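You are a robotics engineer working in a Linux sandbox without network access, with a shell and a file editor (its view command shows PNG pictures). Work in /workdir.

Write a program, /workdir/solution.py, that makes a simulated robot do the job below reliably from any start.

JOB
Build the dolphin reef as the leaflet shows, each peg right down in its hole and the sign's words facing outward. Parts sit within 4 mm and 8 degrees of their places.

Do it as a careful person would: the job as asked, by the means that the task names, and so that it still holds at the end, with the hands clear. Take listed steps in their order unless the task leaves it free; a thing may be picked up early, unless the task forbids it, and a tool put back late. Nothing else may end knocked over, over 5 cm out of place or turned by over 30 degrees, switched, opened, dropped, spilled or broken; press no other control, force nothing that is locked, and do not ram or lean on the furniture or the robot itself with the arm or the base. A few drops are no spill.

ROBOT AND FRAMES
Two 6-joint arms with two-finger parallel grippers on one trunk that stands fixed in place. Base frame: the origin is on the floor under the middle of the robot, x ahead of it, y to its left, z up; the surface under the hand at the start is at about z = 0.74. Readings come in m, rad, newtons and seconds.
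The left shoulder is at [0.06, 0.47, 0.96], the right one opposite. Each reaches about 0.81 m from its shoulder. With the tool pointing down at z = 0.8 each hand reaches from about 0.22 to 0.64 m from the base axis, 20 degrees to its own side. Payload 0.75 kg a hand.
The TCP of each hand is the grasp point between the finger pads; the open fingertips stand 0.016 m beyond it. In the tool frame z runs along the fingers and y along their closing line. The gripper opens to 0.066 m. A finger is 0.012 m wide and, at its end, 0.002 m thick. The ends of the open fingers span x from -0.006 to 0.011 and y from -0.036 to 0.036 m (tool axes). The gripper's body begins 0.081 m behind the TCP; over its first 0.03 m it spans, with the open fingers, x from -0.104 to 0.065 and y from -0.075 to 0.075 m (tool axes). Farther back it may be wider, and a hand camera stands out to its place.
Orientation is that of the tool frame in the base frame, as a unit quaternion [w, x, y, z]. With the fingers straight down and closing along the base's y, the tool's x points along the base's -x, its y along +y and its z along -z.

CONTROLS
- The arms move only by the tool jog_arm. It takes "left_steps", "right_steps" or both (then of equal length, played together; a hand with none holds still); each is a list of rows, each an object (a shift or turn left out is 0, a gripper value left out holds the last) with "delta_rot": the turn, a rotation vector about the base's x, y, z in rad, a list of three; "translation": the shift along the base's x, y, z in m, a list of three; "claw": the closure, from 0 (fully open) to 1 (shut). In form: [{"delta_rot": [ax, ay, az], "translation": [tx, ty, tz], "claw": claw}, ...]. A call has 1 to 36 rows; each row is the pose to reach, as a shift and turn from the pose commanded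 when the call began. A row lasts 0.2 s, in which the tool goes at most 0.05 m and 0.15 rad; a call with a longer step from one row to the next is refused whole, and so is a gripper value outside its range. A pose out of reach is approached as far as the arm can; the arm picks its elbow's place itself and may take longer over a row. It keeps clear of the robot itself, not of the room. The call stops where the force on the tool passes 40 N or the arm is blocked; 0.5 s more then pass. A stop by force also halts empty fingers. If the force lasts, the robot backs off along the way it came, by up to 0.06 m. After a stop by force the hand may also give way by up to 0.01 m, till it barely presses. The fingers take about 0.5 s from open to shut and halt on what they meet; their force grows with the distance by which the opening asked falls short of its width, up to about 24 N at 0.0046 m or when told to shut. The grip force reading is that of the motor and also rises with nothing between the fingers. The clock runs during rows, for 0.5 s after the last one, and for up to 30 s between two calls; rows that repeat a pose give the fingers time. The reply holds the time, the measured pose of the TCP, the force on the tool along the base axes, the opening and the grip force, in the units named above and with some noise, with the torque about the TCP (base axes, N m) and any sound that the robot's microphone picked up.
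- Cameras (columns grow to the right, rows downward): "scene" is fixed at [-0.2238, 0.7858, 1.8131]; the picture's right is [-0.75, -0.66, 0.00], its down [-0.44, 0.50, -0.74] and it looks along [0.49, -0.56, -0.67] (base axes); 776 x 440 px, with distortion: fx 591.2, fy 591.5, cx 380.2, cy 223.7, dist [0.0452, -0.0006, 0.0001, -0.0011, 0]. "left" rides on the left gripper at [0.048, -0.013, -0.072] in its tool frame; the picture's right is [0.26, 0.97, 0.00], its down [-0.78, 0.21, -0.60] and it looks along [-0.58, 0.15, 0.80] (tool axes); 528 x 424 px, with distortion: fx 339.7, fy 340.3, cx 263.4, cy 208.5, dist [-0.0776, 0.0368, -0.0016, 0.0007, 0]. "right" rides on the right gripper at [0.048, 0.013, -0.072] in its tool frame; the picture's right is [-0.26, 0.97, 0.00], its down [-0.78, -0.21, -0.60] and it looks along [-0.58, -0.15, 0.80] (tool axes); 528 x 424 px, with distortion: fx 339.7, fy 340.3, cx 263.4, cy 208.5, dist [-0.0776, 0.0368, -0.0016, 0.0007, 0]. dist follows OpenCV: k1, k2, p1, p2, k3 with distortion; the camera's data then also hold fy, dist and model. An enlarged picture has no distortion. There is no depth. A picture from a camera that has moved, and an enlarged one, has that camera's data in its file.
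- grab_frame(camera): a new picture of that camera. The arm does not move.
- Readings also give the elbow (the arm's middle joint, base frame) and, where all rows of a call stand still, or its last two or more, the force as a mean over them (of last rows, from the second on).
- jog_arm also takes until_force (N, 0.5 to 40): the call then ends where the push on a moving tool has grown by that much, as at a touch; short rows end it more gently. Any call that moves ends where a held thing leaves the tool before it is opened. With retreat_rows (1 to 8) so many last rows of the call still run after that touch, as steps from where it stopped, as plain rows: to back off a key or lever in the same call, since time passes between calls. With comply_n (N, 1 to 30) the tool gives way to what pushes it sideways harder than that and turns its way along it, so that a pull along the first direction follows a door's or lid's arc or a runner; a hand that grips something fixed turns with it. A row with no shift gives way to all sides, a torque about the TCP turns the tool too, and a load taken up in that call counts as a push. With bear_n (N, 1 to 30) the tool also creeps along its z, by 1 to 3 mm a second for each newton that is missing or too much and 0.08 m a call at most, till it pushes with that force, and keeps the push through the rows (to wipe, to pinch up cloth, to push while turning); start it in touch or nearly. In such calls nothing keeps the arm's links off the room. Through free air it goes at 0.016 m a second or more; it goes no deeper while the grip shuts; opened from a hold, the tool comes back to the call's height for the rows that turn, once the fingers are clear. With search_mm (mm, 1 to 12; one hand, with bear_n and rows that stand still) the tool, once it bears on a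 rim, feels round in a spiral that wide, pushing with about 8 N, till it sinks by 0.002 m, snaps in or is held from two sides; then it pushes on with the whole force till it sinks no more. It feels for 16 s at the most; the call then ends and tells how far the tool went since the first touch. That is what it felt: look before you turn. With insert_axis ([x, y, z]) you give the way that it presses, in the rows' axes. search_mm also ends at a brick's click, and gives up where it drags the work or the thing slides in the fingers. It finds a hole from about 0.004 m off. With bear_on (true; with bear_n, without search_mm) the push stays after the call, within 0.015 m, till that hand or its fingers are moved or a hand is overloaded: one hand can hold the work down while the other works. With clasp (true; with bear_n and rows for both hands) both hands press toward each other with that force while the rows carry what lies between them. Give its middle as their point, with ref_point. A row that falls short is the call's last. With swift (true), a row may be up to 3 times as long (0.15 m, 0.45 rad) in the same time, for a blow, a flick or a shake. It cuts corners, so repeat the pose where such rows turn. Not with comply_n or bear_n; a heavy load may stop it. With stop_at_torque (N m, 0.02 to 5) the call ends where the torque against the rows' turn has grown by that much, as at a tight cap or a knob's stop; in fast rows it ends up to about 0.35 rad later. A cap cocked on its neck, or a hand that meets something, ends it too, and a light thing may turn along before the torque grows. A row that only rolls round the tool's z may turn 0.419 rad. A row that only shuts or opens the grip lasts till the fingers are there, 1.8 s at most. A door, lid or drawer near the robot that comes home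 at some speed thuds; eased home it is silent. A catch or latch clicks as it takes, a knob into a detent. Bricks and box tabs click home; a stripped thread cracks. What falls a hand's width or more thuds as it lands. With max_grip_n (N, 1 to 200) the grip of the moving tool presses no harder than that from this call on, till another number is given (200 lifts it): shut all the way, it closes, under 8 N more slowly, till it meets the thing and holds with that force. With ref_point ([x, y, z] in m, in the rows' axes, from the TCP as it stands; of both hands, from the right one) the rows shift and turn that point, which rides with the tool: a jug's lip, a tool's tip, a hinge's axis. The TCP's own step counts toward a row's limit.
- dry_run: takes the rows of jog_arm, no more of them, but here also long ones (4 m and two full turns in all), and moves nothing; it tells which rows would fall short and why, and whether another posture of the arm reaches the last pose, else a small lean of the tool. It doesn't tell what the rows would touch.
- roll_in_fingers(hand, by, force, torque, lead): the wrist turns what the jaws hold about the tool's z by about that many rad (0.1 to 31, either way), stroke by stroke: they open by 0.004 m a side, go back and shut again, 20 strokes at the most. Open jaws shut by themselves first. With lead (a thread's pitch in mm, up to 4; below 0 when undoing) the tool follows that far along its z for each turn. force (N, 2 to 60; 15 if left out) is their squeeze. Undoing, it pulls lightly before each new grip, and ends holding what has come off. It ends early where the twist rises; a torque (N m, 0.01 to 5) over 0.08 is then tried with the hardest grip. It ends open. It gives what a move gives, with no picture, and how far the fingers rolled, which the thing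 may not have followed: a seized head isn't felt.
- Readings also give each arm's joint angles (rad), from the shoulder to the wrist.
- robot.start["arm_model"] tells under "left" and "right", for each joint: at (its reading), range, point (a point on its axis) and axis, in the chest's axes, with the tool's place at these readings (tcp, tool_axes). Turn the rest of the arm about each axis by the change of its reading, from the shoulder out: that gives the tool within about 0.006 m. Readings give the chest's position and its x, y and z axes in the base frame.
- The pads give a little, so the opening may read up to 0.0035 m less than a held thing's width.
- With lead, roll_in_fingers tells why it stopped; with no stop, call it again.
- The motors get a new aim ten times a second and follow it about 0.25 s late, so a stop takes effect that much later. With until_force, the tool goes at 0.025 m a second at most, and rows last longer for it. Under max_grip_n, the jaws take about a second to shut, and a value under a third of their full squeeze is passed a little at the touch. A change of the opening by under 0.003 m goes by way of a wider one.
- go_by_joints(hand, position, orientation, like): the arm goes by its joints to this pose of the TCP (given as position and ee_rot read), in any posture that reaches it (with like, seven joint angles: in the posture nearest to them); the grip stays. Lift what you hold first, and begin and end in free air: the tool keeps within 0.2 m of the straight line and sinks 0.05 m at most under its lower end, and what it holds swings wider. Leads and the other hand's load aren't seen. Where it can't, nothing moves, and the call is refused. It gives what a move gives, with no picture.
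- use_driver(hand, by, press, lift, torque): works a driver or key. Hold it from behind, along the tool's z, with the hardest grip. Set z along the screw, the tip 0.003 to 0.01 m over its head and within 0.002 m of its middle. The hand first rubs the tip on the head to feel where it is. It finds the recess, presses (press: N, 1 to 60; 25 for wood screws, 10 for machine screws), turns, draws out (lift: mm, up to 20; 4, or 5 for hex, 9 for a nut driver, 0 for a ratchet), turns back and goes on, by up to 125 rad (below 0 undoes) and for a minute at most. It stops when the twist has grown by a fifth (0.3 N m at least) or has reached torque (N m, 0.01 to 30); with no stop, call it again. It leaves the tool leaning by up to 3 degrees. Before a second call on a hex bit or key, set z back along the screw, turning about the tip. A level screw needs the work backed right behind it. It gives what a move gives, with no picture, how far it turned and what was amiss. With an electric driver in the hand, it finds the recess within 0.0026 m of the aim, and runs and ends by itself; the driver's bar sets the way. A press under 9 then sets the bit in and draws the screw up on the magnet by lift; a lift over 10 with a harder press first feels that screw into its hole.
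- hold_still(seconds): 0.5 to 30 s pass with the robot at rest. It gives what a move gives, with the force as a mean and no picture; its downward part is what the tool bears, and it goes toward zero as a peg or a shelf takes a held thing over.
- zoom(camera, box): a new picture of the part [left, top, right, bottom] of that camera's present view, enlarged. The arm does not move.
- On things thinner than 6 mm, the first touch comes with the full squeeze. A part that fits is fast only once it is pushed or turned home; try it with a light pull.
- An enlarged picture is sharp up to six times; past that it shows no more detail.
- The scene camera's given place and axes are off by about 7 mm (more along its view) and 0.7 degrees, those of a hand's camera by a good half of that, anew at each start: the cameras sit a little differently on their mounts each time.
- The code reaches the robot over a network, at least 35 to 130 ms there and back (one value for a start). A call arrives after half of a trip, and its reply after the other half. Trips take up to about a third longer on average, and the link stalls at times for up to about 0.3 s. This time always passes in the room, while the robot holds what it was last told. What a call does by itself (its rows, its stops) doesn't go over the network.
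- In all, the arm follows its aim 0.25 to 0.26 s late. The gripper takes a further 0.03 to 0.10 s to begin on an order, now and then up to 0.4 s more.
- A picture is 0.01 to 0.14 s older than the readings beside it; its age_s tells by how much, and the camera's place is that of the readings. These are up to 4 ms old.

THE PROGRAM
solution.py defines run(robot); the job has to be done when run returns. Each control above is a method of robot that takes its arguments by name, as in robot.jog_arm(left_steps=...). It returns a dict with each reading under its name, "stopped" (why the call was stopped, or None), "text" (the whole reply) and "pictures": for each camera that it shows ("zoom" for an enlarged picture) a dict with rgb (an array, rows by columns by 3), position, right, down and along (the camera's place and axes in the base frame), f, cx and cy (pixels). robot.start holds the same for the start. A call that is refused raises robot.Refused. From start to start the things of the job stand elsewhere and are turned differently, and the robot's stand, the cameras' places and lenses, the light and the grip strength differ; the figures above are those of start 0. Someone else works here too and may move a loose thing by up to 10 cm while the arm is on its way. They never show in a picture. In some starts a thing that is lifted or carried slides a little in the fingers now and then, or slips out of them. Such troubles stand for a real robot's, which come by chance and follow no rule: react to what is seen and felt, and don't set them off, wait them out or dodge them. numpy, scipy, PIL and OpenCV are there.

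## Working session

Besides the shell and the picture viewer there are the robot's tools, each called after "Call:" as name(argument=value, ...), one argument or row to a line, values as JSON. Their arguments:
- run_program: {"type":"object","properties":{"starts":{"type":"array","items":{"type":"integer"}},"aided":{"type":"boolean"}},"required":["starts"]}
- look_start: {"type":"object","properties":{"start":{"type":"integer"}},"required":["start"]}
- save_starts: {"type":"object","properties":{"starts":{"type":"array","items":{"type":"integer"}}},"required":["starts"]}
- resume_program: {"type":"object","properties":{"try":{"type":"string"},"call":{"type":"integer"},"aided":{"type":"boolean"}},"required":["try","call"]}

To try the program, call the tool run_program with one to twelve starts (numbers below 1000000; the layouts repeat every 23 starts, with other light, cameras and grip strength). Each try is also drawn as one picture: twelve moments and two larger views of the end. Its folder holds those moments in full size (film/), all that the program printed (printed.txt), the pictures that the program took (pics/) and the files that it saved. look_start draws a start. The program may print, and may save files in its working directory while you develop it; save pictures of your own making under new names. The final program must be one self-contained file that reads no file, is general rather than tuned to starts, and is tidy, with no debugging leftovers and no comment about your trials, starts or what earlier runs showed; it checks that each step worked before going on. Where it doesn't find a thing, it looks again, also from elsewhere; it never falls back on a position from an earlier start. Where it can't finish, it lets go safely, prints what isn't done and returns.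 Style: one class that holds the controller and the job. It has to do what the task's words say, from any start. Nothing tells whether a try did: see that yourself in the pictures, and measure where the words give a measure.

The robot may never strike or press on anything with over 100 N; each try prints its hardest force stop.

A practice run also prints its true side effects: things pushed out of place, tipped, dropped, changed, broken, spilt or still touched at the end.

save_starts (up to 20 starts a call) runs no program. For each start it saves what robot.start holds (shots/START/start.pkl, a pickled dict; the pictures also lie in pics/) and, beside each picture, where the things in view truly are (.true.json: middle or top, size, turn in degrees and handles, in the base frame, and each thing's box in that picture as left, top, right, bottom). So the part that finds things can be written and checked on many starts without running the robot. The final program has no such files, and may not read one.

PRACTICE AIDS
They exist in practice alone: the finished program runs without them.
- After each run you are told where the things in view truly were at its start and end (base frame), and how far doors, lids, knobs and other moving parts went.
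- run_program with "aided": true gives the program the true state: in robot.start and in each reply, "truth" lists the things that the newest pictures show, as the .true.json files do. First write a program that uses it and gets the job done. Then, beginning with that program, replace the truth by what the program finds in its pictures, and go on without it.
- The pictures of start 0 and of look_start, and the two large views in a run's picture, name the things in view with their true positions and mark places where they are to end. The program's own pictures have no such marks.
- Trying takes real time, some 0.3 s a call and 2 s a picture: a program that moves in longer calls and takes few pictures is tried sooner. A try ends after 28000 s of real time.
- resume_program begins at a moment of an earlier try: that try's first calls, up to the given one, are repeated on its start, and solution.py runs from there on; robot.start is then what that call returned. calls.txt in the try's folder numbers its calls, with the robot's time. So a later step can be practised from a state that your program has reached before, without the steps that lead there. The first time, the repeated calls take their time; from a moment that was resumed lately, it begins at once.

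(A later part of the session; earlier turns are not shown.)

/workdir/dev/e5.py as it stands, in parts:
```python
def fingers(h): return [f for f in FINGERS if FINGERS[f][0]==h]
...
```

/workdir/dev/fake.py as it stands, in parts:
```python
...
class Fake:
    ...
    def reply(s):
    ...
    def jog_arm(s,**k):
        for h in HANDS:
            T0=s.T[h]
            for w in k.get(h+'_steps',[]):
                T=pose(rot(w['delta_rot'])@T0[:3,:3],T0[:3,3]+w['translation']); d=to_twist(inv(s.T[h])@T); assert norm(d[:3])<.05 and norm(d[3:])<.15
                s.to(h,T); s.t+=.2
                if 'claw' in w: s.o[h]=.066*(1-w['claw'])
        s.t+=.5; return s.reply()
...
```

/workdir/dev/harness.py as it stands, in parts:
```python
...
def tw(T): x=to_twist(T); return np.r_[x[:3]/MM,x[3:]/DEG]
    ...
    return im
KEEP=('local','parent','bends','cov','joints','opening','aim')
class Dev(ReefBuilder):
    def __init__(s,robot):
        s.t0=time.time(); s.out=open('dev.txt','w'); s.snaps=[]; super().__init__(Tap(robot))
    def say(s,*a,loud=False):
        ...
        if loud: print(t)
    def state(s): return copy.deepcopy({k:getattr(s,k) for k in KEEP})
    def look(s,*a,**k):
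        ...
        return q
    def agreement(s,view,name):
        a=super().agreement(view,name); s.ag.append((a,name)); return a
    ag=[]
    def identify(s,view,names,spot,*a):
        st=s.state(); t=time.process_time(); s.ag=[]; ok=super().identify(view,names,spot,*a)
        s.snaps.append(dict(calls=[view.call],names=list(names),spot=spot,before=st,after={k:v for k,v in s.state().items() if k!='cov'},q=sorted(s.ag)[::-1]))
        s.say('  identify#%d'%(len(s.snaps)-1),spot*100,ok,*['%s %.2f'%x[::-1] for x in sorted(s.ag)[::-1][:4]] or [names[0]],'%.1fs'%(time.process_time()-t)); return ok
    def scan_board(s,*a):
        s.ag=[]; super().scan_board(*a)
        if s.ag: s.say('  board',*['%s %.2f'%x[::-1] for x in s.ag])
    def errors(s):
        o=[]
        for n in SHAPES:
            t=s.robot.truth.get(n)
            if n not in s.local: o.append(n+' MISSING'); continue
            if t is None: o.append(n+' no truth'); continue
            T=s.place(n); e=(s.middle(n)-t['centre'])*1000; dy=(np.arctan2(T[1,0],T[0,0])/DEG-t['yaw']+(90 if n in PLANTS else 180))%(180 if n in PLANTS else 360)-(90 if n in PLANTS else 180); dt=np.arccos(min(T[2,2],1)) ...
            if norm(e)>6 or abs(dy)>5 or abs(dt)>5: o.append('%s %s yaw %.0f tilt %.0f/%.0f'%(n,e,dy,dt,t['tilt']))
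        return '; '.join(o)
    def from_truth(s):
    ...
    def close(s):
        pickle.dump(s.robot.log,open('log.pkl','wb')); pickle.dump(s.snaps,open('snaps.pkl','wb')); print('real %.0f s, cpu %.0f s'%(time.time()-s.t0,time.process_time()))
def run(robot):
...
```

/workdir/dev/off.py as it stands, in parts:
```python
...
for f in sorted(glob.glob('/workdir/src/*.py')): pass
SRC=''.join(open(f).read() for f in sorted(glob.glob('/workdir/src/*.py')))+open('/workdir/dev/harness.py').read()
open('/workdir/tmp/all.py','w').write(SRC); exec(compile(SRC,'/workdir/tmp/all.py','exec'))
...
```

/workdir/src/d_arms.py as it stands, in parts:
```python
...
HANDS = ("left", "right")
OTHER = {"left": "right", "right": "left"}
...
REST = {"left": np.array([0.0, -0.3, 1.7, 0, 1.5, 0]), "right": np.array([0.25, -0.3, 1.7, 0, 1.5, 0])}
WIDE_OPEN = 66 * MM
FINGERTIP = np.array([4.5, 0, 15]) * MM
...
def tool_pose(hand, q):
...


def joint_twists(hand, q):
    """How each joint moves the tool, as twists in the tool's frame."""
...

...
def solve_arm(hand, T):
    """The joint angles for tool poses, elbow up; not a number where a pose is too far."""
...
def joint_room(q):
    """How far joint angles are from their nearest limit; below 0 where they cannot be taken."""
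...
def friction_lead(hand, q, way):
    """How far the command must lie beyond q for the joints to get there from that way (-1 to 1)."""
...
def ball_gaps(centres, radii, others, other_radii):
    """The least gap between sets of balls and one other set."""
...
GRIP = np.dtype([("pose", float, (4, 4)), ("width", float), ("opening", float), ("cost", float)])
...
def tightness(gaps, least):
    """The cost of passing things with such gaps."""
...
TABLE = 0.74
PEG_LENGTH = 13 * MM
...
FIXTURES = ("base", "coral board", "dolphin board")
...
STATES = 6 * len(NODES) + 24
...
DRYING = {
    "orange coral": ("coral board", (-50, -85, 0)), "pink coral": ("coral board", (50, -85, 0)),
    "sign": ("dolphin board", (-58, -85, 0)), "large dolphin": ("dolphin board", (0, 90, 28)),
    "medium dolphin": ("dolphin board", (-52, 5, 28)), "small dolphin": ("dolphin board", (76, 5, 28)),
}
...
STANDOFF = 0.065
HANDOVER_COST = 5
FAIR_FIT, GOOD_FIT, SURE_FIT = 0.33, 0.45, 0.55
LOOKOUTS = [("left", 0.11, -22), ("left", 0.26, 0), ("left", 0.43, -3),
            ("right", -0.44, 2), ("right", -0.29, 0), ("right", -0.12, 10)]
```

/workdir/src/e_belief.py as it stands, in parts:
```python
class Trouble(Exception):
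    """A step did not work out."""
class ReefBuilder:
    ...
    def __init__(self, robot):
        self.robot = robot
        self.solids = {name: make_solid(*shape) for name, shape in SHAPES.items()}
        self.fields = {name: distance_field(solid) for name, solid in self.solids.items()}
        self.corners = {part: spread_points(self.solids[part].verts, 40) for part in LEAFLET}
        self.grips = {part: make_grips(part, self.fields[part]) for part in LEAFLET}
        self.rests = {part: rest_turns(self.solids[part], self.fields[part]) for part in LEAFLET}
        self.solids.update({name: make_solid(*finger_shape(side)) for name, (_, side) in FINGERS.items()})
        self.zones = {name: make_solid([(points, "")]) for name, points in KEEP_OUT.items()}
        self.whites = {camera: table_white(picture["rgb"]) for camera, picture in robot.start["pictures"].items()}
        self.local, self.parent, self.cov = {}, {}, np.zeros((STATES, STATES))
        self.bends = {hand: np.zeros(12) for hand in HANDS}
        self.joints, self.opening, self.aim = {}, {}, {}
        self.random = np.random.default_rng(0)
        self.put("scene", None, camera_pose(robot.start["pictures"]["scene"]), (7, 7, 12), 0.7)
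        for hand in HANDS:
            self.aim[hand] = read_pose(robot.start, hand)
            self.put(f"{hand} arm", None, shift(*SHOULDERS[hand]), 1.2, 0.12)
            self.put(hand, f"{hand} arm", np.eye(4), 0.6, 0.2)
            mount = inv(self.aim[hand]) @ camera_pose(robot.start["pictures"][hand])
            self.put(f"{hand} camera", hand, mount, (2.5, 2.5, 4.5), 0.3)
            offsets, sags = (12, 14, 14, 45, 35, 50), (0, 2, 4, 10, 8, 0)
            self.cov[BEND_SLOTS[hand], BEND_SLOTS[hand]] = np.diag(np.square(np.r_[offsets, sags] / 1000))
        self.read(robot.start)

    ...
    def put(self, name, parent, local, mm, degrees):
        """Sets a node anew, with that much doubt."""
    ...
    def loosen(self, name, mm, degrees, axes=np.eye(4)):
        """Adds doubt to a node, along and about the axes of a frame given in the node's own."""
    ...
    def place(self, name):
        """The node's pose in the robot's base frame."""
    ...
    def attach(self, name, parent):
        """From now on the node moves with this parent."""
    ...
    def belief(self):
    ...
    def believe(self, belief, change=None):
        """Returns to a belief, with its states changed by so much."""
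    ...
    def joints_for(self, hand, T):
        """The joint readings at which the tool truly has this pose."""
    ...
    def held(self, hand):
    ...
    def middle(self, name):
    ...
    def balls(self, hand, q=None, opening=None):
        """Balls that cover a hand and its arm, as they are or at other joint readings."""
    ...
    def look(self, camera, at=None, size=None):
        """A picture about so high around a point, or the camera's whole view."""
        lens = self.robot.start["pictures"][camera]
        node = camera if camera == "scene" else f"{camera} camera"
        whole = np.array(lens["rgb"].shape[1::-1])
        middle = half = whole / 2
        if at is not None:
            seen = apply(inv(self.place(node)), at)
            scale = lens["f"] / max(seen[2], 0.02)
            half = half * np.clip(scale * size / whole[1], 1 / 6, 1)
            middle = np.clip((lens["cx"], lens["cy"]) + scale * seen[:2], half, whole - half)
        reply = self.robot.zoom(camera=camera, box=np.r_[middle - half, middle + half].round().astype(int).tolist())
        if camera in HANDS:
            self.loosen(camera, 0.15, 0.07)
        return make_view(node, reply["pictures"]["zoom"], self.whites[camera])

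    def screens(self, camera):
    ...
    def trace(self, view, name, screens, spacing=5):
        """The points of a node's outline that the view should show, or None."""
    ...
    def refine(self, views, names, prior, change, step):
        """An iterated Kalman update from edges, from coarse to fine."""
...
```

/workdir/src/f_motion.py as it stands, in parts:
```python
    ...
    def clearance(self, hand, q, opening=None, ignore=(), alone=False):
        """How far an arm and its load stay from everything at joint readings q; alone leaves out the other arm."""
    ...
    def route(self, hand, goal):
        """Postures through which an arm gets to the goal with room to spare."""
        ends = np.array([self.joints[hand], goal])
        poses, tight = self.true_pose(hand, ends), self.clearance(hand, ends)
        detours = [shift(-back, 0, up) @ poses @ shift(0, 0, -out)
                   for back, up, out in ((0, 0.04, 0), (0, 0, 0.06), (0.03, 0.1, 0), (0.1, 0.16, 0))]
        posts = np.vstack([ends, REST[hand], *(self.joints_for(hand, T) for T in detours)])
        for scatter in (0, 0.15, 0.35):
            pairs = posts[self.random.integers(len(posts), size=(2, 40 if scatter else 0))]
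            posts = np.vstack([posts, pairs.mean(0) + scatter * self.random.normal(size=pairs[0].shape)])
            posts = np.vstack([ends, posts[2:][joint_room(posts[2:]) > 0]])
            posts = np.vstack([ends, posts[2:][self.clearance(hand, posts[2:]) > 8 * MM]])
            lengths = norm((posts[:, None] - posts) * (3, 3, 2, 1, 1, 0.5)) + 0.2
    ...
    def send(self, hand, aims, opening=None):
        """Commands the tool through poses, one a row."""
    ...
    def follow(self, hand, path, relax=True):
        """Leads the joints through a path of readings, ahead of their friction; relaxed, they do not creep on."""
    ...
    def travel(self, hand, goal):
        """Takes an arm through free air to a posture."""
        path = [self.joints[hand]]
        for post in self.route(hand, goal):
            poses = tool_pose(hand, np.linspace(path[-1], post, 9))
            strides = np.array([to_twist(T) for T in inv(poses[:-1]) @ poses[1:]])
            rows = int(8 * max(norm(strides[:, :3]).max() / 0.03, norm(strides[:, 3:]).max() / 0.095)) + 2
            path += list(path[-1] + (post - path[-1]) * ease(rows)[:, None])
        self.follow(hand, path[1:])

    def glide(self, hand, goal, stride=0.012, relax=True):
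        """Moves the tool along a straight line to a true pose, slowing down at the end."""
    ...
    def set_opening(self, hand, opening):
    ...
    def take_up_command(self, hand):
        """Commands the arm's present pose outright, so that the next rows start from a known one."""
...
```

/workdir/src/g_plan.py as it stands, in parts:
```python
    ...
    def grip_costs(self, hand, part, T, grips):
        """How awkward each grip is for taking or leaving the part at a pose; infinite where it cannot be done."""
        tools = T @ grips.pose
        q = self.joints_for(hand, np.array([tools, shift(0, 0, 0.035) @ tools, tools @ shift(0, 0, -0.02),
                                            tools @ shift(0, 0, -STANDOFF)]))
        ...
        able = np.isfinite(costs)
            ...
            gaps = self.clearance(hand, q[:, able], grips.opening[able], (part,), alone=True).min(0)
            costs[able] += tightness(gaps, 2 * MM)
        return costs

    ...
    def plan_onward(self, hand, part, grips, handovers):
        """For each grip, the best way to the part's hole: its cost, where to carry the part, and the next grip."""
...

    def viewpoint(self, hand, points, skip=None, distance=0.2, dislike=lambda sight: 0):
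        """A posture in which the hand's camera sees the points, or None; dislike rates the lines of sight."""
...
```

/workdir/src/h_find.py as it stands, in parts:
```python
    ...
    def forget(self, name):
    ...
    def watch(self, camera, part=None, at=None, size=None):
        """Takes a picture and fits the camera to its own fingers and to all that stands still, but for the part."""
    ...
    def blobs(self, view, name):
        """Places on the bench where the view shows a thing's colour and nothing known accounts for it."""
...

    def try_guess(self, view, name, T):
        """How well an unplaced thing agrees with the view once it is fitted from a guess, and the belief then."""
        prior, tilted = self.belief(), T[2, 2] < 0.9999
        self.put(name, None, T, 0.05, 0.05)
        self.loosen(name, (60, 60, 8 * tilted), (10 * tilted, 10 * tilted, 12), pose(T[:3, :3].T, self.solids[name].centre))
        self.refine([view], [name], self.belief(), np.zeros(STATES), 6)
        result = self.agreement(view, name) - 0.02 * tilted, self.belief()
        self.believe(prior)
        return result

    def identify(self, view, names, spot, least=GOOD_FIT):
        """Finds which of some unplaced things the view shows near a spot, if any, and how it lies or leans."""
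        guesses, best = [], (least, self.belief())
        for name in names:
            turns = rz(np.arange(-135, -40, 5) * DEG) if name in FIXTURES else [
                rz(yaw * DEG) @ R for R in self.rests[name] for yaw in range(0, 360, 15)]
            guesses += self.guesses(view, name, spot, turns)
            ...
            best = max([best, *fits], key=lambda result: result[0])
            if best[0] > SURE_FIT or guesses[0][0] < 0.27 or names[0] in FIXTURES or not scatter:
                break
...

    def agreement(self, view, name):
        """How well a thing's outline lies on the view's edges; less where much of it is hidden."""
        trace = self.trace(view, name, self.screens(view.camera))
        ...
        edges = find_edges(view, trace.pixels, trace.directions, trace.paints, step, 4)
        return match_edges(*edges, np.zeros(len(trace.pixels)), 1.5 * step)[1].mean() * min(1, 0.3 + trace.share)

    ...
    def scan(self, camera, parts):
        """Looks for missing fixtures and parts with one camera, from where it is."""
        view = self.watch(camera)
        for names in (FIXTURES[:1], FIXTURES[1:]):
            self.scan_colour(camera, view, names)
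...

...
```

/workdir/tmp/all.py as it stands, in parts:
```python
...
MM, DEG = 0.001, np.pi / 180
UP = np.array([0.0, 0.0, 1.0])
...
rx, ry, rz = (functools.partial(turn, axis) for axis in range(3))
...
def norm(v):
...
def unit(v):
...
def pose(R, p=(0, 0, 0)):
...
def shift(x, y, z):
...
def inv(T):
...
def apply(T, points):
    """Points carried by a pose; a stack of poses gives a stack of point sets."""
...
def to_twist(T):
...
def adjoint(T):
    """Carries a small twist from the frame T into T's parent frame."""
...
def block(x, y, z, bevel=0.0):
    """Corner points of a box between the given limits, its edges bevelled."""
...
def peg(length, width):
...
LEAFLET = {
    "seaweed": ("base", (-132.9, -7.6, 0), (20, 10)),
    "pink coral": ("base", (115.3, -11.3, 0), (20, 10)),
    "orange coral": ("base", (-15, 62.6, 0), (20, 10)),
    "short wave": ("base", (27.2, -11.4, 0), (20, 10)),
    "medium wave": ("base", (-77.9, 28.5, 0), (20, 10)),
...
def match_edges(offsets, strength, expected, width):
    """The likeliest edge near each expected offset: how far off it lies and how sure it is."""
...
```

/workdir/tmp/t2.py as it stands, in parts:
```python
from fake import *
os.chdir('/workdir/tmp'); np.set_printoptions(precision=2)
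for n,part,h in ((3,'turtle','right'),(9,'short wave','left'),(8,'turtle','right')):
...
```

```bash
cd /workdir && python3 - <<'E'
p='src/h_find.py'; s=open(p).read()
old=s[s.index("    def try_guess"):s.index("    def identify")]
new='''    def try_guess(self, view, name, T):
        """How well an unplaced thing agrees with the view once it is fitted from a guess, and the belief then."""
        prior, tilted, level = self.belief(), T[2, 2] < 0.9999, pose(T[:3, :3].T, self.solids[name].centre)
        self.put(name, None, T, 0.05, 0.05)
        self.loosen(name, (60, 60, 8 * tilted), (10 * tilted, 10 * tilted, 12), level)
        drying = [part for part, (board, _) in DRYING.items() if board == name and part not in self.local]
        for part in drying:
            self.put(part, name, shift(*np.array(DRYING[part][1]) * MM), (0.5, 0.5, 0.2), (1, 1, 1.5))
        guess, results = self.belief(), []
        for step in (6, 3):
            self.refine([view], [name, *drying], guess, np.zeros(STATES), step)
            results.append((self.agreement(view, name) - 0.02 * tilted, self.belief()))
        self.believe(prior)
        return max(results, key=lambda result: result[0])

'''
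s=s.replace(old,new).replace("guesses[0][0] < 0.27","guesses[0][0] < 0.38")
old=s[s.index("    def scan_board"):]
new='''    def missing(self):
        """The things to look for; parts that are set up to dry come with their boards."""
        return [name for name in (*FIXTURES, *LEAFLET)
                if name not in self.local and (name not in DRYING or DRYING[name][0] in self.local)]

    def scan(self, camera):
        """Looks for the missing things with one camera from where it is, paint by paint."""
        view = self.watch(camera)
        for paint in dict.fromkeys(self.solids[name].piece_paints[0] for name in self.missing()):
            tried = []
            while names := [name for name in self.missing() if self.solids[name].piece_paints[0] == paint]:
                spots = [s for s in self.blobs(view, names[0]) if all(norm(s - other) > 0.04 for other in tried)]
                if not spots or len(tried) > len(names) + 1:
                    break
                closer = view if names[0] in FIXTURES else self.look(camera, spots[0], 0.22)
                if not self.identify(closer, names, spots[0]):
                    tried.append(spots[0])

    def survey(self):
        """Looks over the bench from above its near edge till nothing is missing."""
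        for hand, y, yaw in LOOKOUTS:
            if self.missing():
                camera = pose(rz(yaw * DEG) @ ry(146 * DEG) @ rz(np.pi / 2), (0.2, y, 1.16))
                self.travel(hand, self.joints_for(hand, camera @ inv(self.local[f"{hand} camera"])))
                self.scan(hand)

    def scan_over(self, spot):
        """Looks for the missing things from steeply above a spot."""
        hand = HANDS[int(spot[1] < 0)]
        goal = self.viewpoint(hand, np.array([[*spot[:2], TABLE + 0.05]]), None, 0.3, lambda sight: 3 * sight[..., 2])
        if goal is not None:
            self.travel(hand, goal)
            self.scan(hand)

    def search(self, last_seen=None):
        """Looks for the missing things from one place after another, first where one was last seen."""
        spots = [np.array([x, y]) for y in np.linspace(-0.5, 0.5, 7) for x in (0.35, 0.52, 0.68)]
        looks = [self.survey, functools.partial(self.scan, "scene")]
        if last_seen is not None:
            spots.sort(key=lambda spot: norm(spot - last_seen[:2]))
            looks.insert(0, functools.partial(self.scan_over, last_seen))
        for look in looks + [functools.partial(self.scan_over, spot) for spot in spots]:
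            if not self.missing():
                return
            look()
        if self.missing():
            raise Trouble(f"cannot find the {' or the '.join(self.missing())}")

    def locate(self, view, part):
        """Fits a part to a view, and identifies it anew where it fits badly; tells whether it is there."""
        self.fit([view], [part])
        fit, before, spot = self.agreement(view, part), self.belief(), self.middle(part)
        if fit < (FAIR_FIT if self.parent[part] else SURE_FIT):
            self.forget(part)
            if self.identify(view, [part], spot, max(fit + 0.05, GOOD_FIT)):
                return True
            self.believe(before)
        return fit > FAIR_FIT

    def inspect(self, part):
        """Takes a close look at a loose part, from its flat side if it may be, and searches it if it has gone."""
        for _ in range(3):
            T, spot = self.place(part), self.middle(part)
            hand = HANDS[int(spot[1] < 0)]
            goal = self.viewpoint(hand, apply(T, self.corners[part]), part, 0.26,
                                  lambda sight: 3 * np.abs(sight[..., 2] + 0.7) - 2 * np.abs(sight @ T[:3, 1]))
            if goal is None:
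                return
            self.travel(hand, goal)
            self.watch(hand, part)
            self.loosen(part, (1, 1, 0.1), (0.1, 0.1, 2), pose(T[:3, :3].T))
            if self.locate(self.look(hand, spot, 0.2), part):
                return
            self.forget(part)
            self.search(spot)
'''
s=s.replace(old,new); open(p,'w').write(s)

p='src/d_arms.py'; s=open(p).read()
old=s[s.index("LOOKOUTS = "):]
s=s.replace(old,'''LOOKOUTS = [("right", -0.42, 2), ("right", -0.12, 10), ("left", 0.26, 0), ("left", 0.43, -3),
            ("right", -0.28, 0), ("left", 0.11, -22), ("right", -0.5, -3)]
PEG_TIP = shift(0, 0, -PEG_LENGTH)
'''); open(p,'w').write(s)

p='src/f_motion.py'; s=open(p).read()
s=s.replace('''        """Takes an arm through free air to a posture."""
        path = [self.joints[hand]]
''','''        """Takes an arm through free air to a posture; the other makes way unless it holds something."""
        path, other = [self.joints[hand]], OTHER[hand]
        if joint_room(goal) < -0.06:
            raise Trouble(f"the {hand} arm cannot reach that far")
        if goal is not REST[hand] and not self.held(other):
            if ball_gaps(*self.balls(hand, np.linspace(path[0], goal, 12)[3:]), *self.balls(other)).min() < 0.08:
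                self.travel(other, REST[other])
''')
s=s.replace('''        detours = [''','''        if tight[1] < -3 * MM:
            raise Trouble(f"there is no room for the {hand} arm")
        detours = [''')
open(p,'w').write(s)

p='src/g_plan.py'; s=open(p).read()
s=s.replace("costs[able] += tightness(gaps, 2 * MM)","costs[able] += tightness(gaps, 0 if self.held(hand) else 2 * MM)")
s=s.replace('''    def viewpoint(''','''    def plan_next(self, hand, part):
        """Where to carry a part as the hand now holds it, and the other hand's grip if that is to take it there."""
        best = (np.inf, None, None)
        for handovers in (0, 1, 1, 2, 3, 4):
            if handovers * (HANDOVER_COST + 2) < best[0]:
                best = min(best, *self.plan_onward(hand, part, self.present_grip(hand), handovers), key=lambda p: p[0])
        if best[0] == np.inf:
            raise Trouble(f"the {part} cannot get to its hole as it is held")
        return best[1:]

    def present_grip(self, hand):
        """The grip with which a hand holds its part, as a list of one."""
        grips = np.rec.array([self.grip[hand]], GRIP)
        grips.pose[0] = inv(self.local[self.held(hand)])
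        return grips

    def viewpoint(''')
open(p,'w').write(s)
p='src/e_belief.py'; s=open(p).read()
s=s.replace("self.joints, self.opening, self.aim = {}, {}, {}","self.joints, self.opening, self.aim, self.grip = {}, {}, {}, {}"); open(p,'w').write(s)
E
cat > src/i_job.py <<'E'

    # ------------------------------------------------------------ handling

    def home_in(self, hand, goal, stride=0.008):
        """Glides to a pose, and again while the readings show the tool off it."""
        for _ in range(3):
            self.glide(hand, goal, stride)
            if norm((self.place(hand) - goal)[:3, 3]) < 1.8 * MM:
                break

    def confirm(self, hand, part, expected):
        """Fits a part to the hand's own picture, and makes sure that it is still where it was expected."""
        view = self.watch(hand, part)
        self.fit([view], [part])
        moved = norm(apply(self.place(part), self.corners[part]) - apply(expected, self.corners[part])).max()
        if self.agreement(view, part, whole=False) < FAIR_FIT or moved > 0.025:
            raise Trouble(f"the {part} is not where it was expected")

    def grasp(self, hand, part, grip):
        """Closes in on a part under the eye of the hand's camera, and shuts the fingers on it."""
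        expected, self.grip[hand] = self.place(part), grip
        self.set_opening(hand, grip.opening)
        self.travel(hand, self.joints_for(hand, expected @ grip.pose @ shift(0, 0, -STANDOFF)))
        self.confirm(hand, part, expected)
        self.glide(hand, self.place(part) @ grip.pose @ shift(0, 0, -0.045), relax=False)
        self.home_in(hand, self.place(part) @ grip.pose)
        self.confirm(hand, part, expected)
        if norm((self.place(part) @ grip.pose - self.place(hand))[:3, 3]) > 2.2 * MM:
            self.home_in(hand, self.place(part) @ grip.pose)
        self.set_opening(hand, 0)
        if abs(self.opening[hand] + MM - grip.width) > 4 * MM:
            raise Trouble(f"the {hand} hand has no good hold of the {part}")
        self.attach(part, hand)

    def let_go(self, hand):
        """Opens the fingers and draws the hand back along them, as far as there is room."""
        self.set_opening(hand, max(self.grip[hand].opening, self.opening[hand]))
        way = self.place(hand) @ shift(0, 0, -np.linspace(0, STANDOFF, 14))
        q = self.joints_for(hand, way)
        steps = np.cumprod(joint_room(q) > -0.06).sum()
        if steps > 1:
            self.glide(hand, way[steps - 1])

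    def doubt_hold(self, hand, mm, degrees):
        """Allows that the held part has slid and turned between the fingertips."""
        part = self.held(hand)
        self.loosen(part, mm, degrees, inv(self.local[part]) @ shift(*FINGERTIP))

    def check_hold(self, hand, mm, degrees):
        """Finds how the part now sits in the fingers."""
        part = self.held(hand)
        if self.opening[hand] < 3 * MM:
            raise Trouble(f"the {part} has slipped out of the {hand} hand")
        self.doubt_hold(hand, mm, degrees)
        view = self.watch(hand, part)
        if self.fit([view], [part]).get(part, 1) < GOOD_FIT:
            self.doubt_hold(hand, 4, 12)
            self.fit([view], [part])

    def carry(self, hand, T):
        self.travel(hand, self.joints_for(hand, T @ inv(self.local[self.held(hand)])))

    def pick(self, part):
        """Takes a part up from where it is; gives the hand that holds it."""
        if self.parent[part] is None:
            self.inspect(part)
        _, hand, grip = self.plan_pick(part)
        self.grasp(hand, part, grip)
        self.glide(hand, shift(0, 0, 0.033) @ self.place(hand), 0.005)
        self.check_hold(hand, 2, 6)
        return hand

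    def hand_over(self, giver, part, meeting, grip):
        self.carry(giver, meeting)
        self.check_hold(giver, 0.5, 1.5)
        self.grasp(OTHER[giver], part, grip)
        self.let_go(giver)
        self.check_hold(OTHER[giver], 2, 4)

    # ------------------------------------------------------------ pegging

    def peg_error(self, part):
        """The twist from the mouth of a part's hole to the tip of its peg."""
        return to_twist(inv(self.seat(part)) @ self.place(part) @ PEG_TIP)

    def move_peg(self, hand, part, height, stride, relax=True):
        """Glides the peg's tip to a height over the mouth of its hole."""
        self.glide(hand, self.seat(part) @ shift(0, 0, height + PEG_LENGTH) @ inv(self.local[part]), stride, relax)

    def post_observer(self, hand, part):
        """Sets the other hand's camera where it sees the peg and its hole across this hand's own line of sight."""
        seat, observer = self.seat(part), OTHER[hand]
        own = unit((seat - self.place(f"{hand} camera"))[:3, 3] * (1, 1, 0))
        goal = self.viewpoint(observer, apply(seat, block((-15, 15), (-8, 8), (2, 40)) * MM), part, 0.2,
                              lambda sight: 2 * np.abs(sight @ own) + 3 * np.abs(sight[..., 2] + 0.45))
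        if goal is not None:
            self.travel(observer, goal)
        self.open_wide(observer)
        self.watch(observer, part)

    def watch_peg(self, hand, part):
        """Fits a part and its hole to both hands' pictures; tells whether they show it well."""
        views = [self.watch(OTHER[hand], part, apply(self.seat(part), 0.03 * UP), 0.13), self.watch(hand, part)]
        return self.fit(views, [part]).get(part, 0) > GOOD_FIT

    def line_up(self, hand, part, offset):
        """Steers the peg's tip over its hole, mostly by the light joints, and lets the arm's weight bring it down."""
        way = np.zeros(6)
        for _ in range(16):
            q, error = self.joints[hand], self.peg_error(part) - np.r_[offset, np.zeros(4)]
            J = adjoint(inv(self.local[part] @ PEG_TIP)) @ joint_twists(hand, q)
            sinking = J[:, 1] / J[2, 1]
            if error[2] < 0:
                return
            if error[2] < 2.5 * MM and norm((error - error[2] * sinking)[:2]) < 0.45 * MM and way[1] > 0.5:
                self.read(self.robot.hold_still(seconds=float(1 + 2 * error[2] / MM)))
                if self.peg_error(part)[2] > error[2] - 0.3 * MM:
                    return
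                continue
            weights = np.array([1, 1, 0.5, 0.02, 0.02, 0.03])
            A, miss = J * weights[:, None], weights * (min(error[2] - 0.2 * MM, 2 * MM) * sinking - error)
            step = 0.8 * np.linalg.solve(A.T @ A + np.diag(np.square([0.03, 0.05, 0.08, 0.01, 0.01, 0.01])), A.T @ miss)
            step[1] = max(step[1], 0)
            new = np.where(np.abs(step) * norm(A.T) > 0.15 * MM, np.sign(step), way)
            lead = friction_lead(hand, q, new) - friction_lead(hand, q, way)
            self.send(hand, [tool_pose(hand, solve_arm(hand, self.aim[hand]) + step + lead)] * 2)
            way = new

    def insert(self, hand, part, seat):
        """Finds the hole with the peg, pushes the part right down and lets go of it."""
        self.carry(hand, shift(0, 0, 0.035) @ seat)
        self.post_observer(hand, part)
        self.check_hold(hand, 0.5, 1.5)
        for attempt in range(10):
            self.move_peg(hand, part, 7 * MM, 0.005)
            self.doubt_hold(hand, 0.3, 1)
            if not self.watch_peg(hand, part):
                self.doubt_hold(hand, 4, 12)
                if not self.watch_peg(hand, part):
                    raise Trouble(f"the {part} cannot be made out in the {hand} hand")
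            if norm((self.peg_error(part) - (0, 0, 7 * MM, 0, 0, 0)) * (1, 1, 0.7, 0.08, 0.08, 0.08)) > 2.5 * MM:
                self.move_peg(hand, part, 7 * MM, 0.005)
            self.line_up(hand, part, 0.5 * MM * np.sqrt(max(attempt - 1, 0)) * rz(2.4 * attempt)[:2, 0])
            self.move_peg(hand, part, -10 * MM, 0.003, relax=False)
            if self.peg_error(part)[2] < -6.5 * MM:
                self.move_peg(hand, part, -PEG_LENGTH - 5 * MM, 0.003, relax=False)
                self.doubt_hold(hand, 1, 2)
                self.loosen(hand, 1.5, 0.4)
                if self.watch_peg(hand, part) and self.is_seated(part):
                    self.follow(hand, [self.joints_for(hand, self.place(part) @ inv(self.local[part]))])
                    self.attach(part, LEAFLET[part][0])
                    self.let_go(hand)
                    return
        raise Trouble(f"the peg of the {part} does not go into its hole")

    def is_seated(self, part):
        error = to_twist(inv(self.seat(part)) @ self.place(part))
        return norm(error[:2]) < 2.5 * MM and abs(error[2]) < 1.3 * MM and norm(error[3:]) < 6 * DEG

    def open_wide(self, hand):
        if self.opening[hand] < WIDE_OPEN - 4 * MM and self.clearance(hand, self.joints[hand][None], WIDE_OPEN) > 0.01:
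            self.set_opening(hand, WIDE_OPEN)

    # ------------------------------------------------------------ the job

    def install(self, part):
        """Takes a part to its hole, from hand to hand where need be, and checks that it stands there."""
        hand = self.pick(part)
        for _ in range(6):
            target, grip = self.plan_next(hand, part)
            if grip is None:
                self.insert(hand, part, target)
                self.loosen(part, (0.3, 0.3, 1), 1)
                if self.watch_peg(hand, part) and self.is_seated(part):
                    return
                raise Trouble(f"the {part} is not right down in its hole")
            self.hand_over(hand, part, target, grip)
            hand = OTHER[hand]
        raise Trouble(f"no hand gets a useful hold of the {part}")
E
python3 - <<'E'
p='/workdir/src/h_find.py'; s=open(p).read()
s=s.replace('''    def agreement(self, view, name):
        """How well a thing's outline lies on the view's edges; less where much of it is hidden."""''','''    def agreement(self, view, name, whole=True):
        """How well a thing's outline lies on the view's edges; taken as a whole, less where much of it is hidden."""''')
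s=s.replace('''        return match_edges(*edges, np.zeros(len(trace.pixels)), 1.5 * step)[1].mean() * min(1, 0.3 + trace.share)''','''        sureness = match_edges(*edges, np.zeros(len(trace.pixels)), 1.5 * step)[1]
        return sureness.mean() * (min(1, 0.3 + trace.share) if whole else 1)''')
s=s.replace('''        view = self.watch(camera)
        for paint''','''        if camera in HANDS:
            self.open_wide(camera)
        view = self.watch(camera)
        for paint''')
s=s.replace('''            self.travel(hand, goal)
            self.watch(hand, part)''','''            self.travel(hand, goal)
            self.open_wide(hand)
            self.watch(hand, part)''')
open(p,'w').write(s)
p='/workdir/dev/harness.py'; s=open(p).read()
a=s.index("    def agreement"); b=s.index("    ag=[]")
s=s[:a]+'''    def agreement(s,view,name,**k):
        a=super().agreement(view,name,**k); s.ag.append((a,name))
        if k: s.say('  agree',name,a)
        return a
'''+s[b:]
a=s.index("    def scan_board"); b=s.index("    def errors")
s=s[:a]+'''    def pe(s,part): e=s.peg_error(part); return np.r_[e[:3]/MM,e[3:]/DEG]
    def read(s,r):
        super().read(r)
        if getattr(s,'lining',None): s.say('    line',s.robot.log[-1][0][:4],s.pe(s.lining[1]),'lag',1000*(solve_arm(s.lining[0],s.aim[s.lining[0]])-s.joints[s.lining[0]]-friction_lead(s.lining[0],s.joints[s.lining[0]],0)))
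    def line_up(s,hand,part,*a):
        s.say('   line_up',s.pe(part)); s.lining=hand,part; s.pecks+=1
        try: return super().line_up(hand,part,*a)
        finally: s.lining=None
    pecks=0
    def move_peg(s,hand,part,h,*a,**k): super().move_peg(hand,part,h,*a,**k); s.say('   move_peg',h*1000,s.pe(part),s.robot.last[hand+'_force'])
    def watch_peg(s,hand,part,*a): ok=super().watch_peg(hand,part,*a); s.say('   watch_peg',ok,s.pe(part)); return ok
    def inhand(s,hand): return tw(inv(s.grip[hand].pose@shift(*FINGERTIP))@inv(s.local[s.held(hand)])@shift(*FINGERTIP))
    def check_hold(s,hand,*a,**k): r=super().check_hold(hand,*a,**k); s.say('  hold',s.inhand(hand),s.opening[hand]*1000); return r
    def grasp(s,hand,part,g):
        s.say(' grasp',hand,part,'at',apply(g.pose,FINGERTIP)*1000,'z',g.pose[:3,2],'y',g.pose[:3,1],'open',g.opening*1000); s.hands+=hand[0]
        try: super().grasp(hand,part,g)
        finally: s.say('  closed',s.opening[hand]*1000,'of',g.width*1000,s.inhand(hand) if s.held(hand) else '')
    hands=''
    def plan_pick(s,part):
        t=time.process_time(); r=super().plan_pick(part); s.say(' plan_pick',r[0],r[1],'%.1fs'%(time.process_time()-t)); s.cost=r[0]; return r
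    def travel(s,hand,goal):
        t=time.process_time(); super().travel(hand,goal); s.say('  travel',hand,np.round(goal*10),'gap %.0f'%(1000*s.clearance(hand,s.joints[hand][None])[0]),'%.1fs'%(time.process_time()-t))
    def install(s,part):
        s.say('INSTALL',part); s.pecks=0; s.hands=''; s.cost=0; t=s.robot.last['time_s']
        try: super().install(part)
        except Exception as e: s.say('TROUBLE',repr(e)); raise
        finally: s.brief.append('%s %.0f %s p%d %.0fs'%(''.join(w[:3] for w in part.split()),s.cost,s.hands,s.pecks,s.robot.last['time_s']-t))
'''+s[b:]
s=s.replace("s.snaps=[]; super()","s.snaps=[]; s.brief=[]; super()").replace("print('real %.0f s","print(' | '.join(s.brief)); print('real %.0f s")
s=s.replace("    def state(s): return copy.deepcopy({k:getattr(s,k) for k in KEEP})","    def state(s): return copy.deepcopy({k:getattr(s,k) for k in KEEP})").replace("'opening','aim')","'opening','aim','grip')")
open(p,'w').write(s)
E
cat > dev/e10.py <<'E'
def main(b):
    for h in HANDS: b.take_up_command(h)
    b.travel('left',REST['left']); b.search(); b.say(b.errors(),loud=True)
    for part in LEAFLET: b.install(part)
E
./mk e10; cat > tmp/t.py <<'E'
from fake import *
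os.chdir('/workdir/tmp')
Fake.hold_still=lambda s,seconds:s.reply()
b=Dev(Fake(1)); b.from_truth()
for p,(bd,at) in DRYING.items(): b.attach(p,bd)
b.fit=lambda v,n,*a:{k:.7 for k in n}; b.agreement=lambda *a,**k:.7; b.is_seated=lambda p:True
for h in HANDS: b.take_up_command(h)
for part in LEAFLET: b.install(part); b.put(part,LEAFLET[part][0],shift(*np.array(LEAFLET[part][1])*MM),1,1)
b.close()
E
./py tmp/t.py; head -60 tmp/dev.txt
```

```text
1782 solution.py
[2 0s] INSTALL seaweed
[3 3s]   travel right [ 2. -3. 17.  0. 15.  0.] gap 30 0.0s
[4 6s]   travel left [12.  4. 17. -5. 15. 15.] gap 30 0.1s
[6 6s]  plan_pick 1.44 left 2.1s
[6 6s]  grasp left seaweed at [ 0.  0. 20.] z [-0.3  0.  -0.9] y [0. 1. 0.] open 32.00
[8 12s]   travel left [ 7.  5. 16. -1. 13. -3.] gap 23 0.1s
[13 16s]   closed 0.00 of 12.00 
[13 16s] TROUBLE Trouble('the left hand has no good hold of the seaweed')Traceback (most recent call last):
  File "/workdir/tmp/t.py", line 8, in <module>
    for part in LEAFLET: b.install(part); b.put(part,LEAFLET[part][0],shift(*np.array(LEAFLET[part][1])*MM),1,1)
                         ~~~~~~~~~^^^^^^
  File "/workdir/tmp/all.py", line 1753, in install
    try: super().install(part)
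         ~~~~~~~~~~~~~~~^^^^^^
  File "/workdir/tmp/all.py", line 1669, in install
    hand = self.pick(part)
  File "/workdir/tmp/all.py", line 1569, in pick
    self.grasp(hand, part, grip)
    ~~~~~~~~~~^^^^^^^^^^^^^^^^^^
  File "/workdir/tmp/all.py", line 1744, in grasp
    try: super().grasp(hand,part,g)
         ~~~~~~~~~~~~~^^^^^^^^^^^^^
  File "/workdir/tmp/all.py", line 1533, in grasp
    raise Trouble(f"the {hand} hand has no good hold of the {part}")
off.Trouble: the left hand has no good hold of the seaweed
```

```bash
cd /workdir && python3 - <<'E'
p='dev/fake.py'; s=open(p).read()
s=s.replace("s.o[h]=.066*(1-w['claw'])","s.o[h]=.066*(1-w['claw']) or s.b.grip[h].width-.001")
s+="    def hold_still(s,seconds): s.t+=seconds; return s.reply()\n"
open(p,'w').write(s)
E
sed -i 's/b.from_truth()/b.from_truth(); b.robot.robot.b=b/' tmp/t.py; ./py tmp/t.py; head -40 tmp/dev.txt
```

```text
[2 0s] INSTALL seaweed
[3 3s]   travel right [ 2. -3. 17.  0. 15.  0.] gap 30 0.0s
[4 6s]   travel left [12.  4. 17. -5. 15. 15.] gap 30 0.1s
[6 6s]  plan_pick 1.44 left 1.9s
[6 6s]  grasp left seaweed at [ 0.  0. 20.] z [-0.3  0.  -0.9] y [0. 1. 0.] open 32.00
[8 12s]   travel left [ 7.  5. 16. -1. 13. -3.] gap 23 0.0s
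[13 16s]   closed 11.00 of 12.00 [ 0. -0. -0.  0.  0. -0.]
[15 19s]   hold [ 0. -0. -0.  0.  0. -0.] 11.00
[15 19s] TROUBLE ValueError('mismatch between the number of fields and the number of arrays')Traceback (most recent call last):
  File "/workdir/tmp/t.py", line 8, in <module>
    for part in LEAFLET: b.install(part); b.put(part,LEAFLET[part][0],shift(*np.array(LEAFLET[part][1])*MM),1,1)
                         ~~~~~~~~~^^^^^^
  File "/workdir/tmp/all.py", line 1753, in install
    try: super().install(part)
         ~~~~~~~~~~~~~~~^^^^^^
  File "/workdir/tmp/all.py", line 1671, in install
    target, grip = self.plan_next(hand, part)
                   ~~~~~~~~~~~~~~^^^^^^^^^^^^
  File "/workdir/tmp/all.py", line 1287, in plan_next
    best = min(best, *self.plan_onward(hand, part, self.present_grip(hand), handovers), key=lambda p: p[0])
                                                   ~~~~~~~~~~~~~~~~~^^^^^^
  File "/workdir/tmp/all.py", line 1294, in present_grip
    grips = np.rec.array([self.grip[hand]], GRIP)
    return fromarrays(obj, dtype=dtype, shape=shape, **kwds)
    raise ValueError("mismatch between the number of fields "
            "and the number of arrays")
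ValueError: mismatch between the number of fields and the number of arrays
```

```bash
cd /workdir && python3 - <<'E'
p='src/g_plan.py'; s=open(p).read()
s=s.replace('''        grips = np.rec.array([self.grip[hand]], GRIP)
        grips.pose[0] = inv(self.local[self.held(hand)])
        return grips
''','''        grip = self.grip[hand]
        return np.rec.array([(inv(self.local[self.held(hand)]), grip.width, grip.opening, grip.cost)], GRIP)
''')
open(p,'w').write(s)
E
./py tmp/t.py; sed -n 9,40p tmp/dev.txt; ./mk e10
```

```text
sea 1 l p1 43s | pincor 8 lr p1 57s | oracor 7 l p1 44s | showav 15 lr p1 91s | medwav 4 l p1 46s | talwav 2 r p1 49s | sig 0 r p1 41s | tur 4 r p1 49s | smadol 1 r p1 32s | meddol 4 r p1 40s | lardol 3 r p1 32s
real 35 s, cpu 35 s
[17 27s]   travel left [ 5.  8. 10.  3. 11. 20.] gap 21 0.1s
[18 32s]   travel right [ 9.  8. 10.  2.  6.  1.] gap 30 0.0s
[20 32s]   hold [ 0. -0. -0.  0.  0. -0.] 11.00
[21 33s]    move_peg 7.00 [ 0.  0.  7.  0. -0. -0.] [0, 0, 0]
[23 33s]    watch_peg True [ 0.  0.  7.  0. -0. -0.]
[23 33s]    line_up [ 0.  0.  7.  0. -0. -0.]
[24 34s]     line jog_ [-0.2 -0.4  3.1 -0.1 -0.1  0. ] lag [ 3.  22.4  6.5 -2.  -3.1 -0.8]
[25 35s]     line jog_ [-0.4 -0.4  2.2 -0.1 -0.1  0.1] lag [ 2.8 22.4  6.5  2.  -3.1 -2.5]
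[26 35s]     line hold [-0.4 -0.4  2.2 -0.1 -0.1  0.1] lag [ 2.8 22.4  6.5  2.  -3.1 -2.5]
[27 37s]    move_peg -10.00 [ -0.5   0.4 -10.    0.   -0.   -0.1] [0, 0, 0]
[28 38s]    move_peg -18.00 [ -0.3   0.2 -18.   -0.   -0.   -0. ] [0, 0, 0]
[30 38s]    watch_peg True [ -0.3   0.2 -18.   -0.   -0.   -0. ]
[35 43s]    watch_peg True [ -0.3   0.2 -18.   -0.   -0.   -0. ]
[35 43s] INSTALL pink coral
[35 43s]  plan_pick 8.01 left 3.7s
[35 43s]  grasp left pink coral at [-18.   0.  21.] z [ 0.6  0.  -0.8] y [ 0. -1.  0.] open 32.00
[37 47s]   travel left [ 0.  5. 19.  8. 10. 10.] gap 29 0.1s
[42 51s]   closed 11.00 of 12.00 [-0.  0.  0. -0. -0.  0.]
[44 54s]   hold [-0.  0.  0. -0. -0.  0.] 11.00
[45 59s]   travel right [ 2. -3. 17.  0. 15.  0.] gap 30 0.0s
[46 63s]   travel left [ 7.  4. 16.  9. 10. 20.] gap 30 0.1s
[47 63s]   hold [-0.  0.  0. -0. -0.  0.] 11.00
[47 63s]  grasp right pink coral at [ 0.  0. 32.] z [-0.8  0.  -0.6] y [ 0. -1. -0.] open 32.00
[49 69s]   travel right [  7.   3.  16.   9.  11. -11.] gap 30 0.0s
[54 73s]   closed 11.00 of 12.00 [ 0.  0.  0. -0.  0. -0.]
[57 77s]   hold [ 0.  0.  0. -0.  0. -0.] 11.00
[58 80s]   travel right [  4.   8.  13.  10.  10. -18.] gap 21 0.1s
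[60 87s]   travel left [11. 10.  9. -9.  8. 13.] gap 30 0.1s
[63 88s]   hold [ 0.  0.  0. -0.  0. -0.] 11.00
[64 90s]    move_peg 7.00 [-0.   0.1  7.1  0.   0.   0. ] [0, 0, 0]
[66 90s]    watch_peg True [-0.   0.1  7.1  0.   0.   0. ]
[66 90s]    line_up [-0.   0.1  7.1  0.   0.   0. ]
1781 solution.py
```

Call:
run_program(
  starts=[1,4],
  aided=true,
)

```text
start 1: the program crashed; ended at 619 s after 342 calls; force stops 0; side effects: reef turtle is still touched; picture: runs/014_start1/film.png
truly, at the start (base frame, m): orange coral middle [0.455, 0.363, 0.779], turned -94.0 degrees; pink coral middle [0.448, 0.263, 0.774], turned -94.0 degrees; green seaweed middle [0.364, 0.279, 0.781], turned -57.0 degrees; tall wave middle [0.365, 0.058, 0.809], turned -71.0 degrees; medium wave middle [0.714, 0.302, 0.792], turned -110.0 degrees; short wave middle [0.669, 0.187, 0.775], turned 172.0 degrees; pegged turtle middle [0.304, -0.399, 0.759], turned -50.0 degrees; title sign middle [0.501, -0.25, 0.766], turned -95.0 degrees; large leaping dolphin middle [0.671, -0.314, 0.804], turned -95.0 degrees; medium leaping dolphin middle [0.59, -0.256, 0.802], turned -95.0 degrees; small leaping dolphin middle [0.579, -0.385, 0.798], turned -95.0 degrees; reef base middle [0.548, -0.008, 0.761], turned -90.0 degrees; drying board middle [0.58, -0.316, 0.764], turned -95.0 degrees; drying board middle [0.537, 0.308, 0.75], turned -94.0 degrees
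truly, at the end (base frame, m): orange coral middle [0.611, 0.007, 0.801], turned -90.0 degrees; pink coral middle [0.537, -0.123, 0.796], turned -90.0 degrees; green seaweed middle [0.541, 0.125, 0.81], turned 90.0 degrees; tall wave middle [0.604, -0.073, 0.838], turned -90.0 degrees; medium wave middle [0.577, 0.07, 0.822], turned -90.0 degrees; short wave middle [0.537, -0.035, 0.804], turned -90.0 degrees; pegged turtle middle [0.498, 0.055, 0.804], turned -90.0 degrees; large leaping dolphin middle [0.671, -0.314, 0.804], turned -95.0 degrees; medium leaping dolphin middle [0.59, -0.256, 0.802], turned -95.0 degrees; small leaping dolphin middle [0.579, -0.385, 0.798], turned -95.0 degrees; reef base middle [0.548, -0.008, 0.761], turned -90.0 degrees; drying board middle [0.537, 0.308, 0.75], turned -94.0 degrees; leaflet middle [0.83, 0.013, 0.873], turned -90.0 degrees; drying board middle [0.58, -0.316, 0.764], turned -95.0 degrees
[24 58s] pink coral [ 5.2  3.2 -0. ] yaw 0 tilt 0/0; tall wave [ 6.   0.9 -0. ] yaw 0 tilt 0/0; sign [6.7 1.1 0.5] yaw -0 tilt 0/0; turtle [ 6.8 -0.3 -0.1] yaw 1 tilt 0/0; small dolphin [ 7.1  0.8 -0.3] yaw 0 tilt 0/0; medium dolphin [ 7.5  1.2 -0.7] yaw 0 tilt 0/0; large dolphin [ 7.   2.1 -0.5] yaw -0 tilt 0/0; base [5.8 1.7 0. ] yaw 0 tilt 0/0; dolphin board [7.3 1.9 0. ] yaw -0 tilt 0/0
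sea 1 l p1 51s | pincor 8 lr p1 75s | oracor 8 l p1 45s | showav 15 lrlr p1 160s | medwav 4 l p1 59s | talwav 2 r p1 64s | sig 0 r p1 56s | tur 5 r p0 50s
real 859 s, cpu 88 s
Traceback (most recent call last):
  File "solution.py", line 1776, in run
    try: main(b)
         ~~~~^^^
  File "solution.py", line 1781, in main
    for part in LEAFLET: b.install(part)
                         ~~~~~~~~~^^^^^^
  File "solution.py", line 1752, in install
    try: super().install(part)
         ~~~~~~~~~~~~~~~^^^^^^
  File "solution.py", line 1672, in install
    self.insert(hand, part, target)
    ~~~~~~~~~~~^^^^^^^^^^^^^^^^^^^^
  File "solution.py", line 1640, in insert
    raise Trouble(f"the {part} cannot be made out in the {hand} hand")
<run_path>.Trouble: the turtle cannot be made out in the right hand

start 4: the program crashed; ended at 521 s after 287 calls; force stops 0; side effects: none; picture: runs/014_start4/film.png
truly, at the start (base frame, m): orange coral middle [0.464, 0.231, 0.779], turned -88.0 degrees; pink coral middle [0.468, 0.131, 0.774], turned -88.0 degrees; green seaweed middle [0.57, 0.34, 0.781], turned -33.0 degrees; tall wave middle [0.29, 0.075, 0.809], turned 43.0 degrees; medium wave middle [0.396, -0.026, 0.792], turned -122.0 degrees; short wave middle [0.727, 0.293, 0.775], turned -13.0 degrees; pegged turtle middle [0.264, -0.206, 0.759], turned 53.0 degrees; title sign middle [0.482, -0.406, 0.766], turned -90.0 degrees; large leaping dolphin middle [0.657, -0.455, 0.804], turned -90.0 degrees; medium leaping dolphin middle [0.572, -0.405, 0.802], turned -90.0 degrees; small leaping dolphin middle [0.571, -0.534, 0.798], turned -90.0 degrees; drying board middle [0.551, 0.184, 0.75], turned -88.0 degrees; reef base middle [0.548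, -0.108, 0.761], turned -90.0 degrees
truly, at the end (base frame, m): orange coral middle [0.611, -0.093, 0.801], turned -89.0 degrees; pink coral middle [0.537, -0.223, 0.796], turned -90.0 degrees; green seaweed middle [0.541, 0.025, 0.81], turned -90.0 degrees; tall wave middle [0.604, -0.173, 0.838], turned -90.0 degrees; medium wave middle [0.577, -0.03, 0.822], turned -90.0 degrees; short wave middle [0.537, -0.135, 0.804], turned -90.0 degrees; title sign middle [0.482, -0.406, 0.766], turned -90.0 degrees; large leaping dolphin middle [0.657, -0.455, 0.804], turned -90.0 degrees; medium leaping dolphin middle [0.572, -0.405, 0.802], turned -90.0 degrees; small leaping dolphin middle [0.571, -0.534, 0.798], turned -90.0 degrees; drying board middle [0.567, -0.465, 0.764], turned -90.0 degrees; reef base middle [0.548, -0.108, 0.761], turned -90.0 degrees; drying board middle [0.551, 0.183, 0.75], turned -88.0 degrees; leaflet middle [0.832, -0.138, 0.873], turned -92.0 degrees; small taped parcel middle [0.839, -0.475, 0.785], turned -94.0 degrees
[17 36s] pink coral [-6.3  0.6 -0. ] yaw -0 tilt 0/0; dolphin board no truth
sea 2 l p1 53s | pincor 8 lr p1 91s | oracor 9 lr p1 94s | showav 9 lr p2 107s | medwav 5 r p1 65s | talwav 2 r p1 66s | sig 0 r p0 9s
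real 723 s, cpu 66 s
Traceback (most recent call last):
  File "solution.py", line 1776, in run
    try: main(b)
         ~~~~^^^
  File "solution.py", line 1781, in main
    for part in LEAFLET: b.install(part)
                         ~~~~~~~~~^^^^^^
  File "solution.py", line 1752, in install
    try: super().install(part)
         ~~~~~~~~~~~~~~~^^^^^^
  File "solution.py", line 1668, in install
    hand = self.pick(part)
  File "solution.py", line 1568, in pick
    self.grasp(hand, part, grip)
    ~~~~~~~~~~^^^^^^^^^^^^^^^^^^
  File "solution.py", line 1743, in grasp
    try: super().grasp(hand,part,g)
         ~~~~~~~~~~~~~^^^^^^^^^^^^^
  File "solution.py", line 1524, in grasp
    self.confirm(hand, part, expected)
    ~~~~~~~~~~~~^^^^^^^^^^^^^^^^^^^^^^
  File "solution.py", line 1517, in confirm
    raise Trouble(f"the {part} is not where it was expected")
<run_path>.Trouble: the sign is not where it was expected
```

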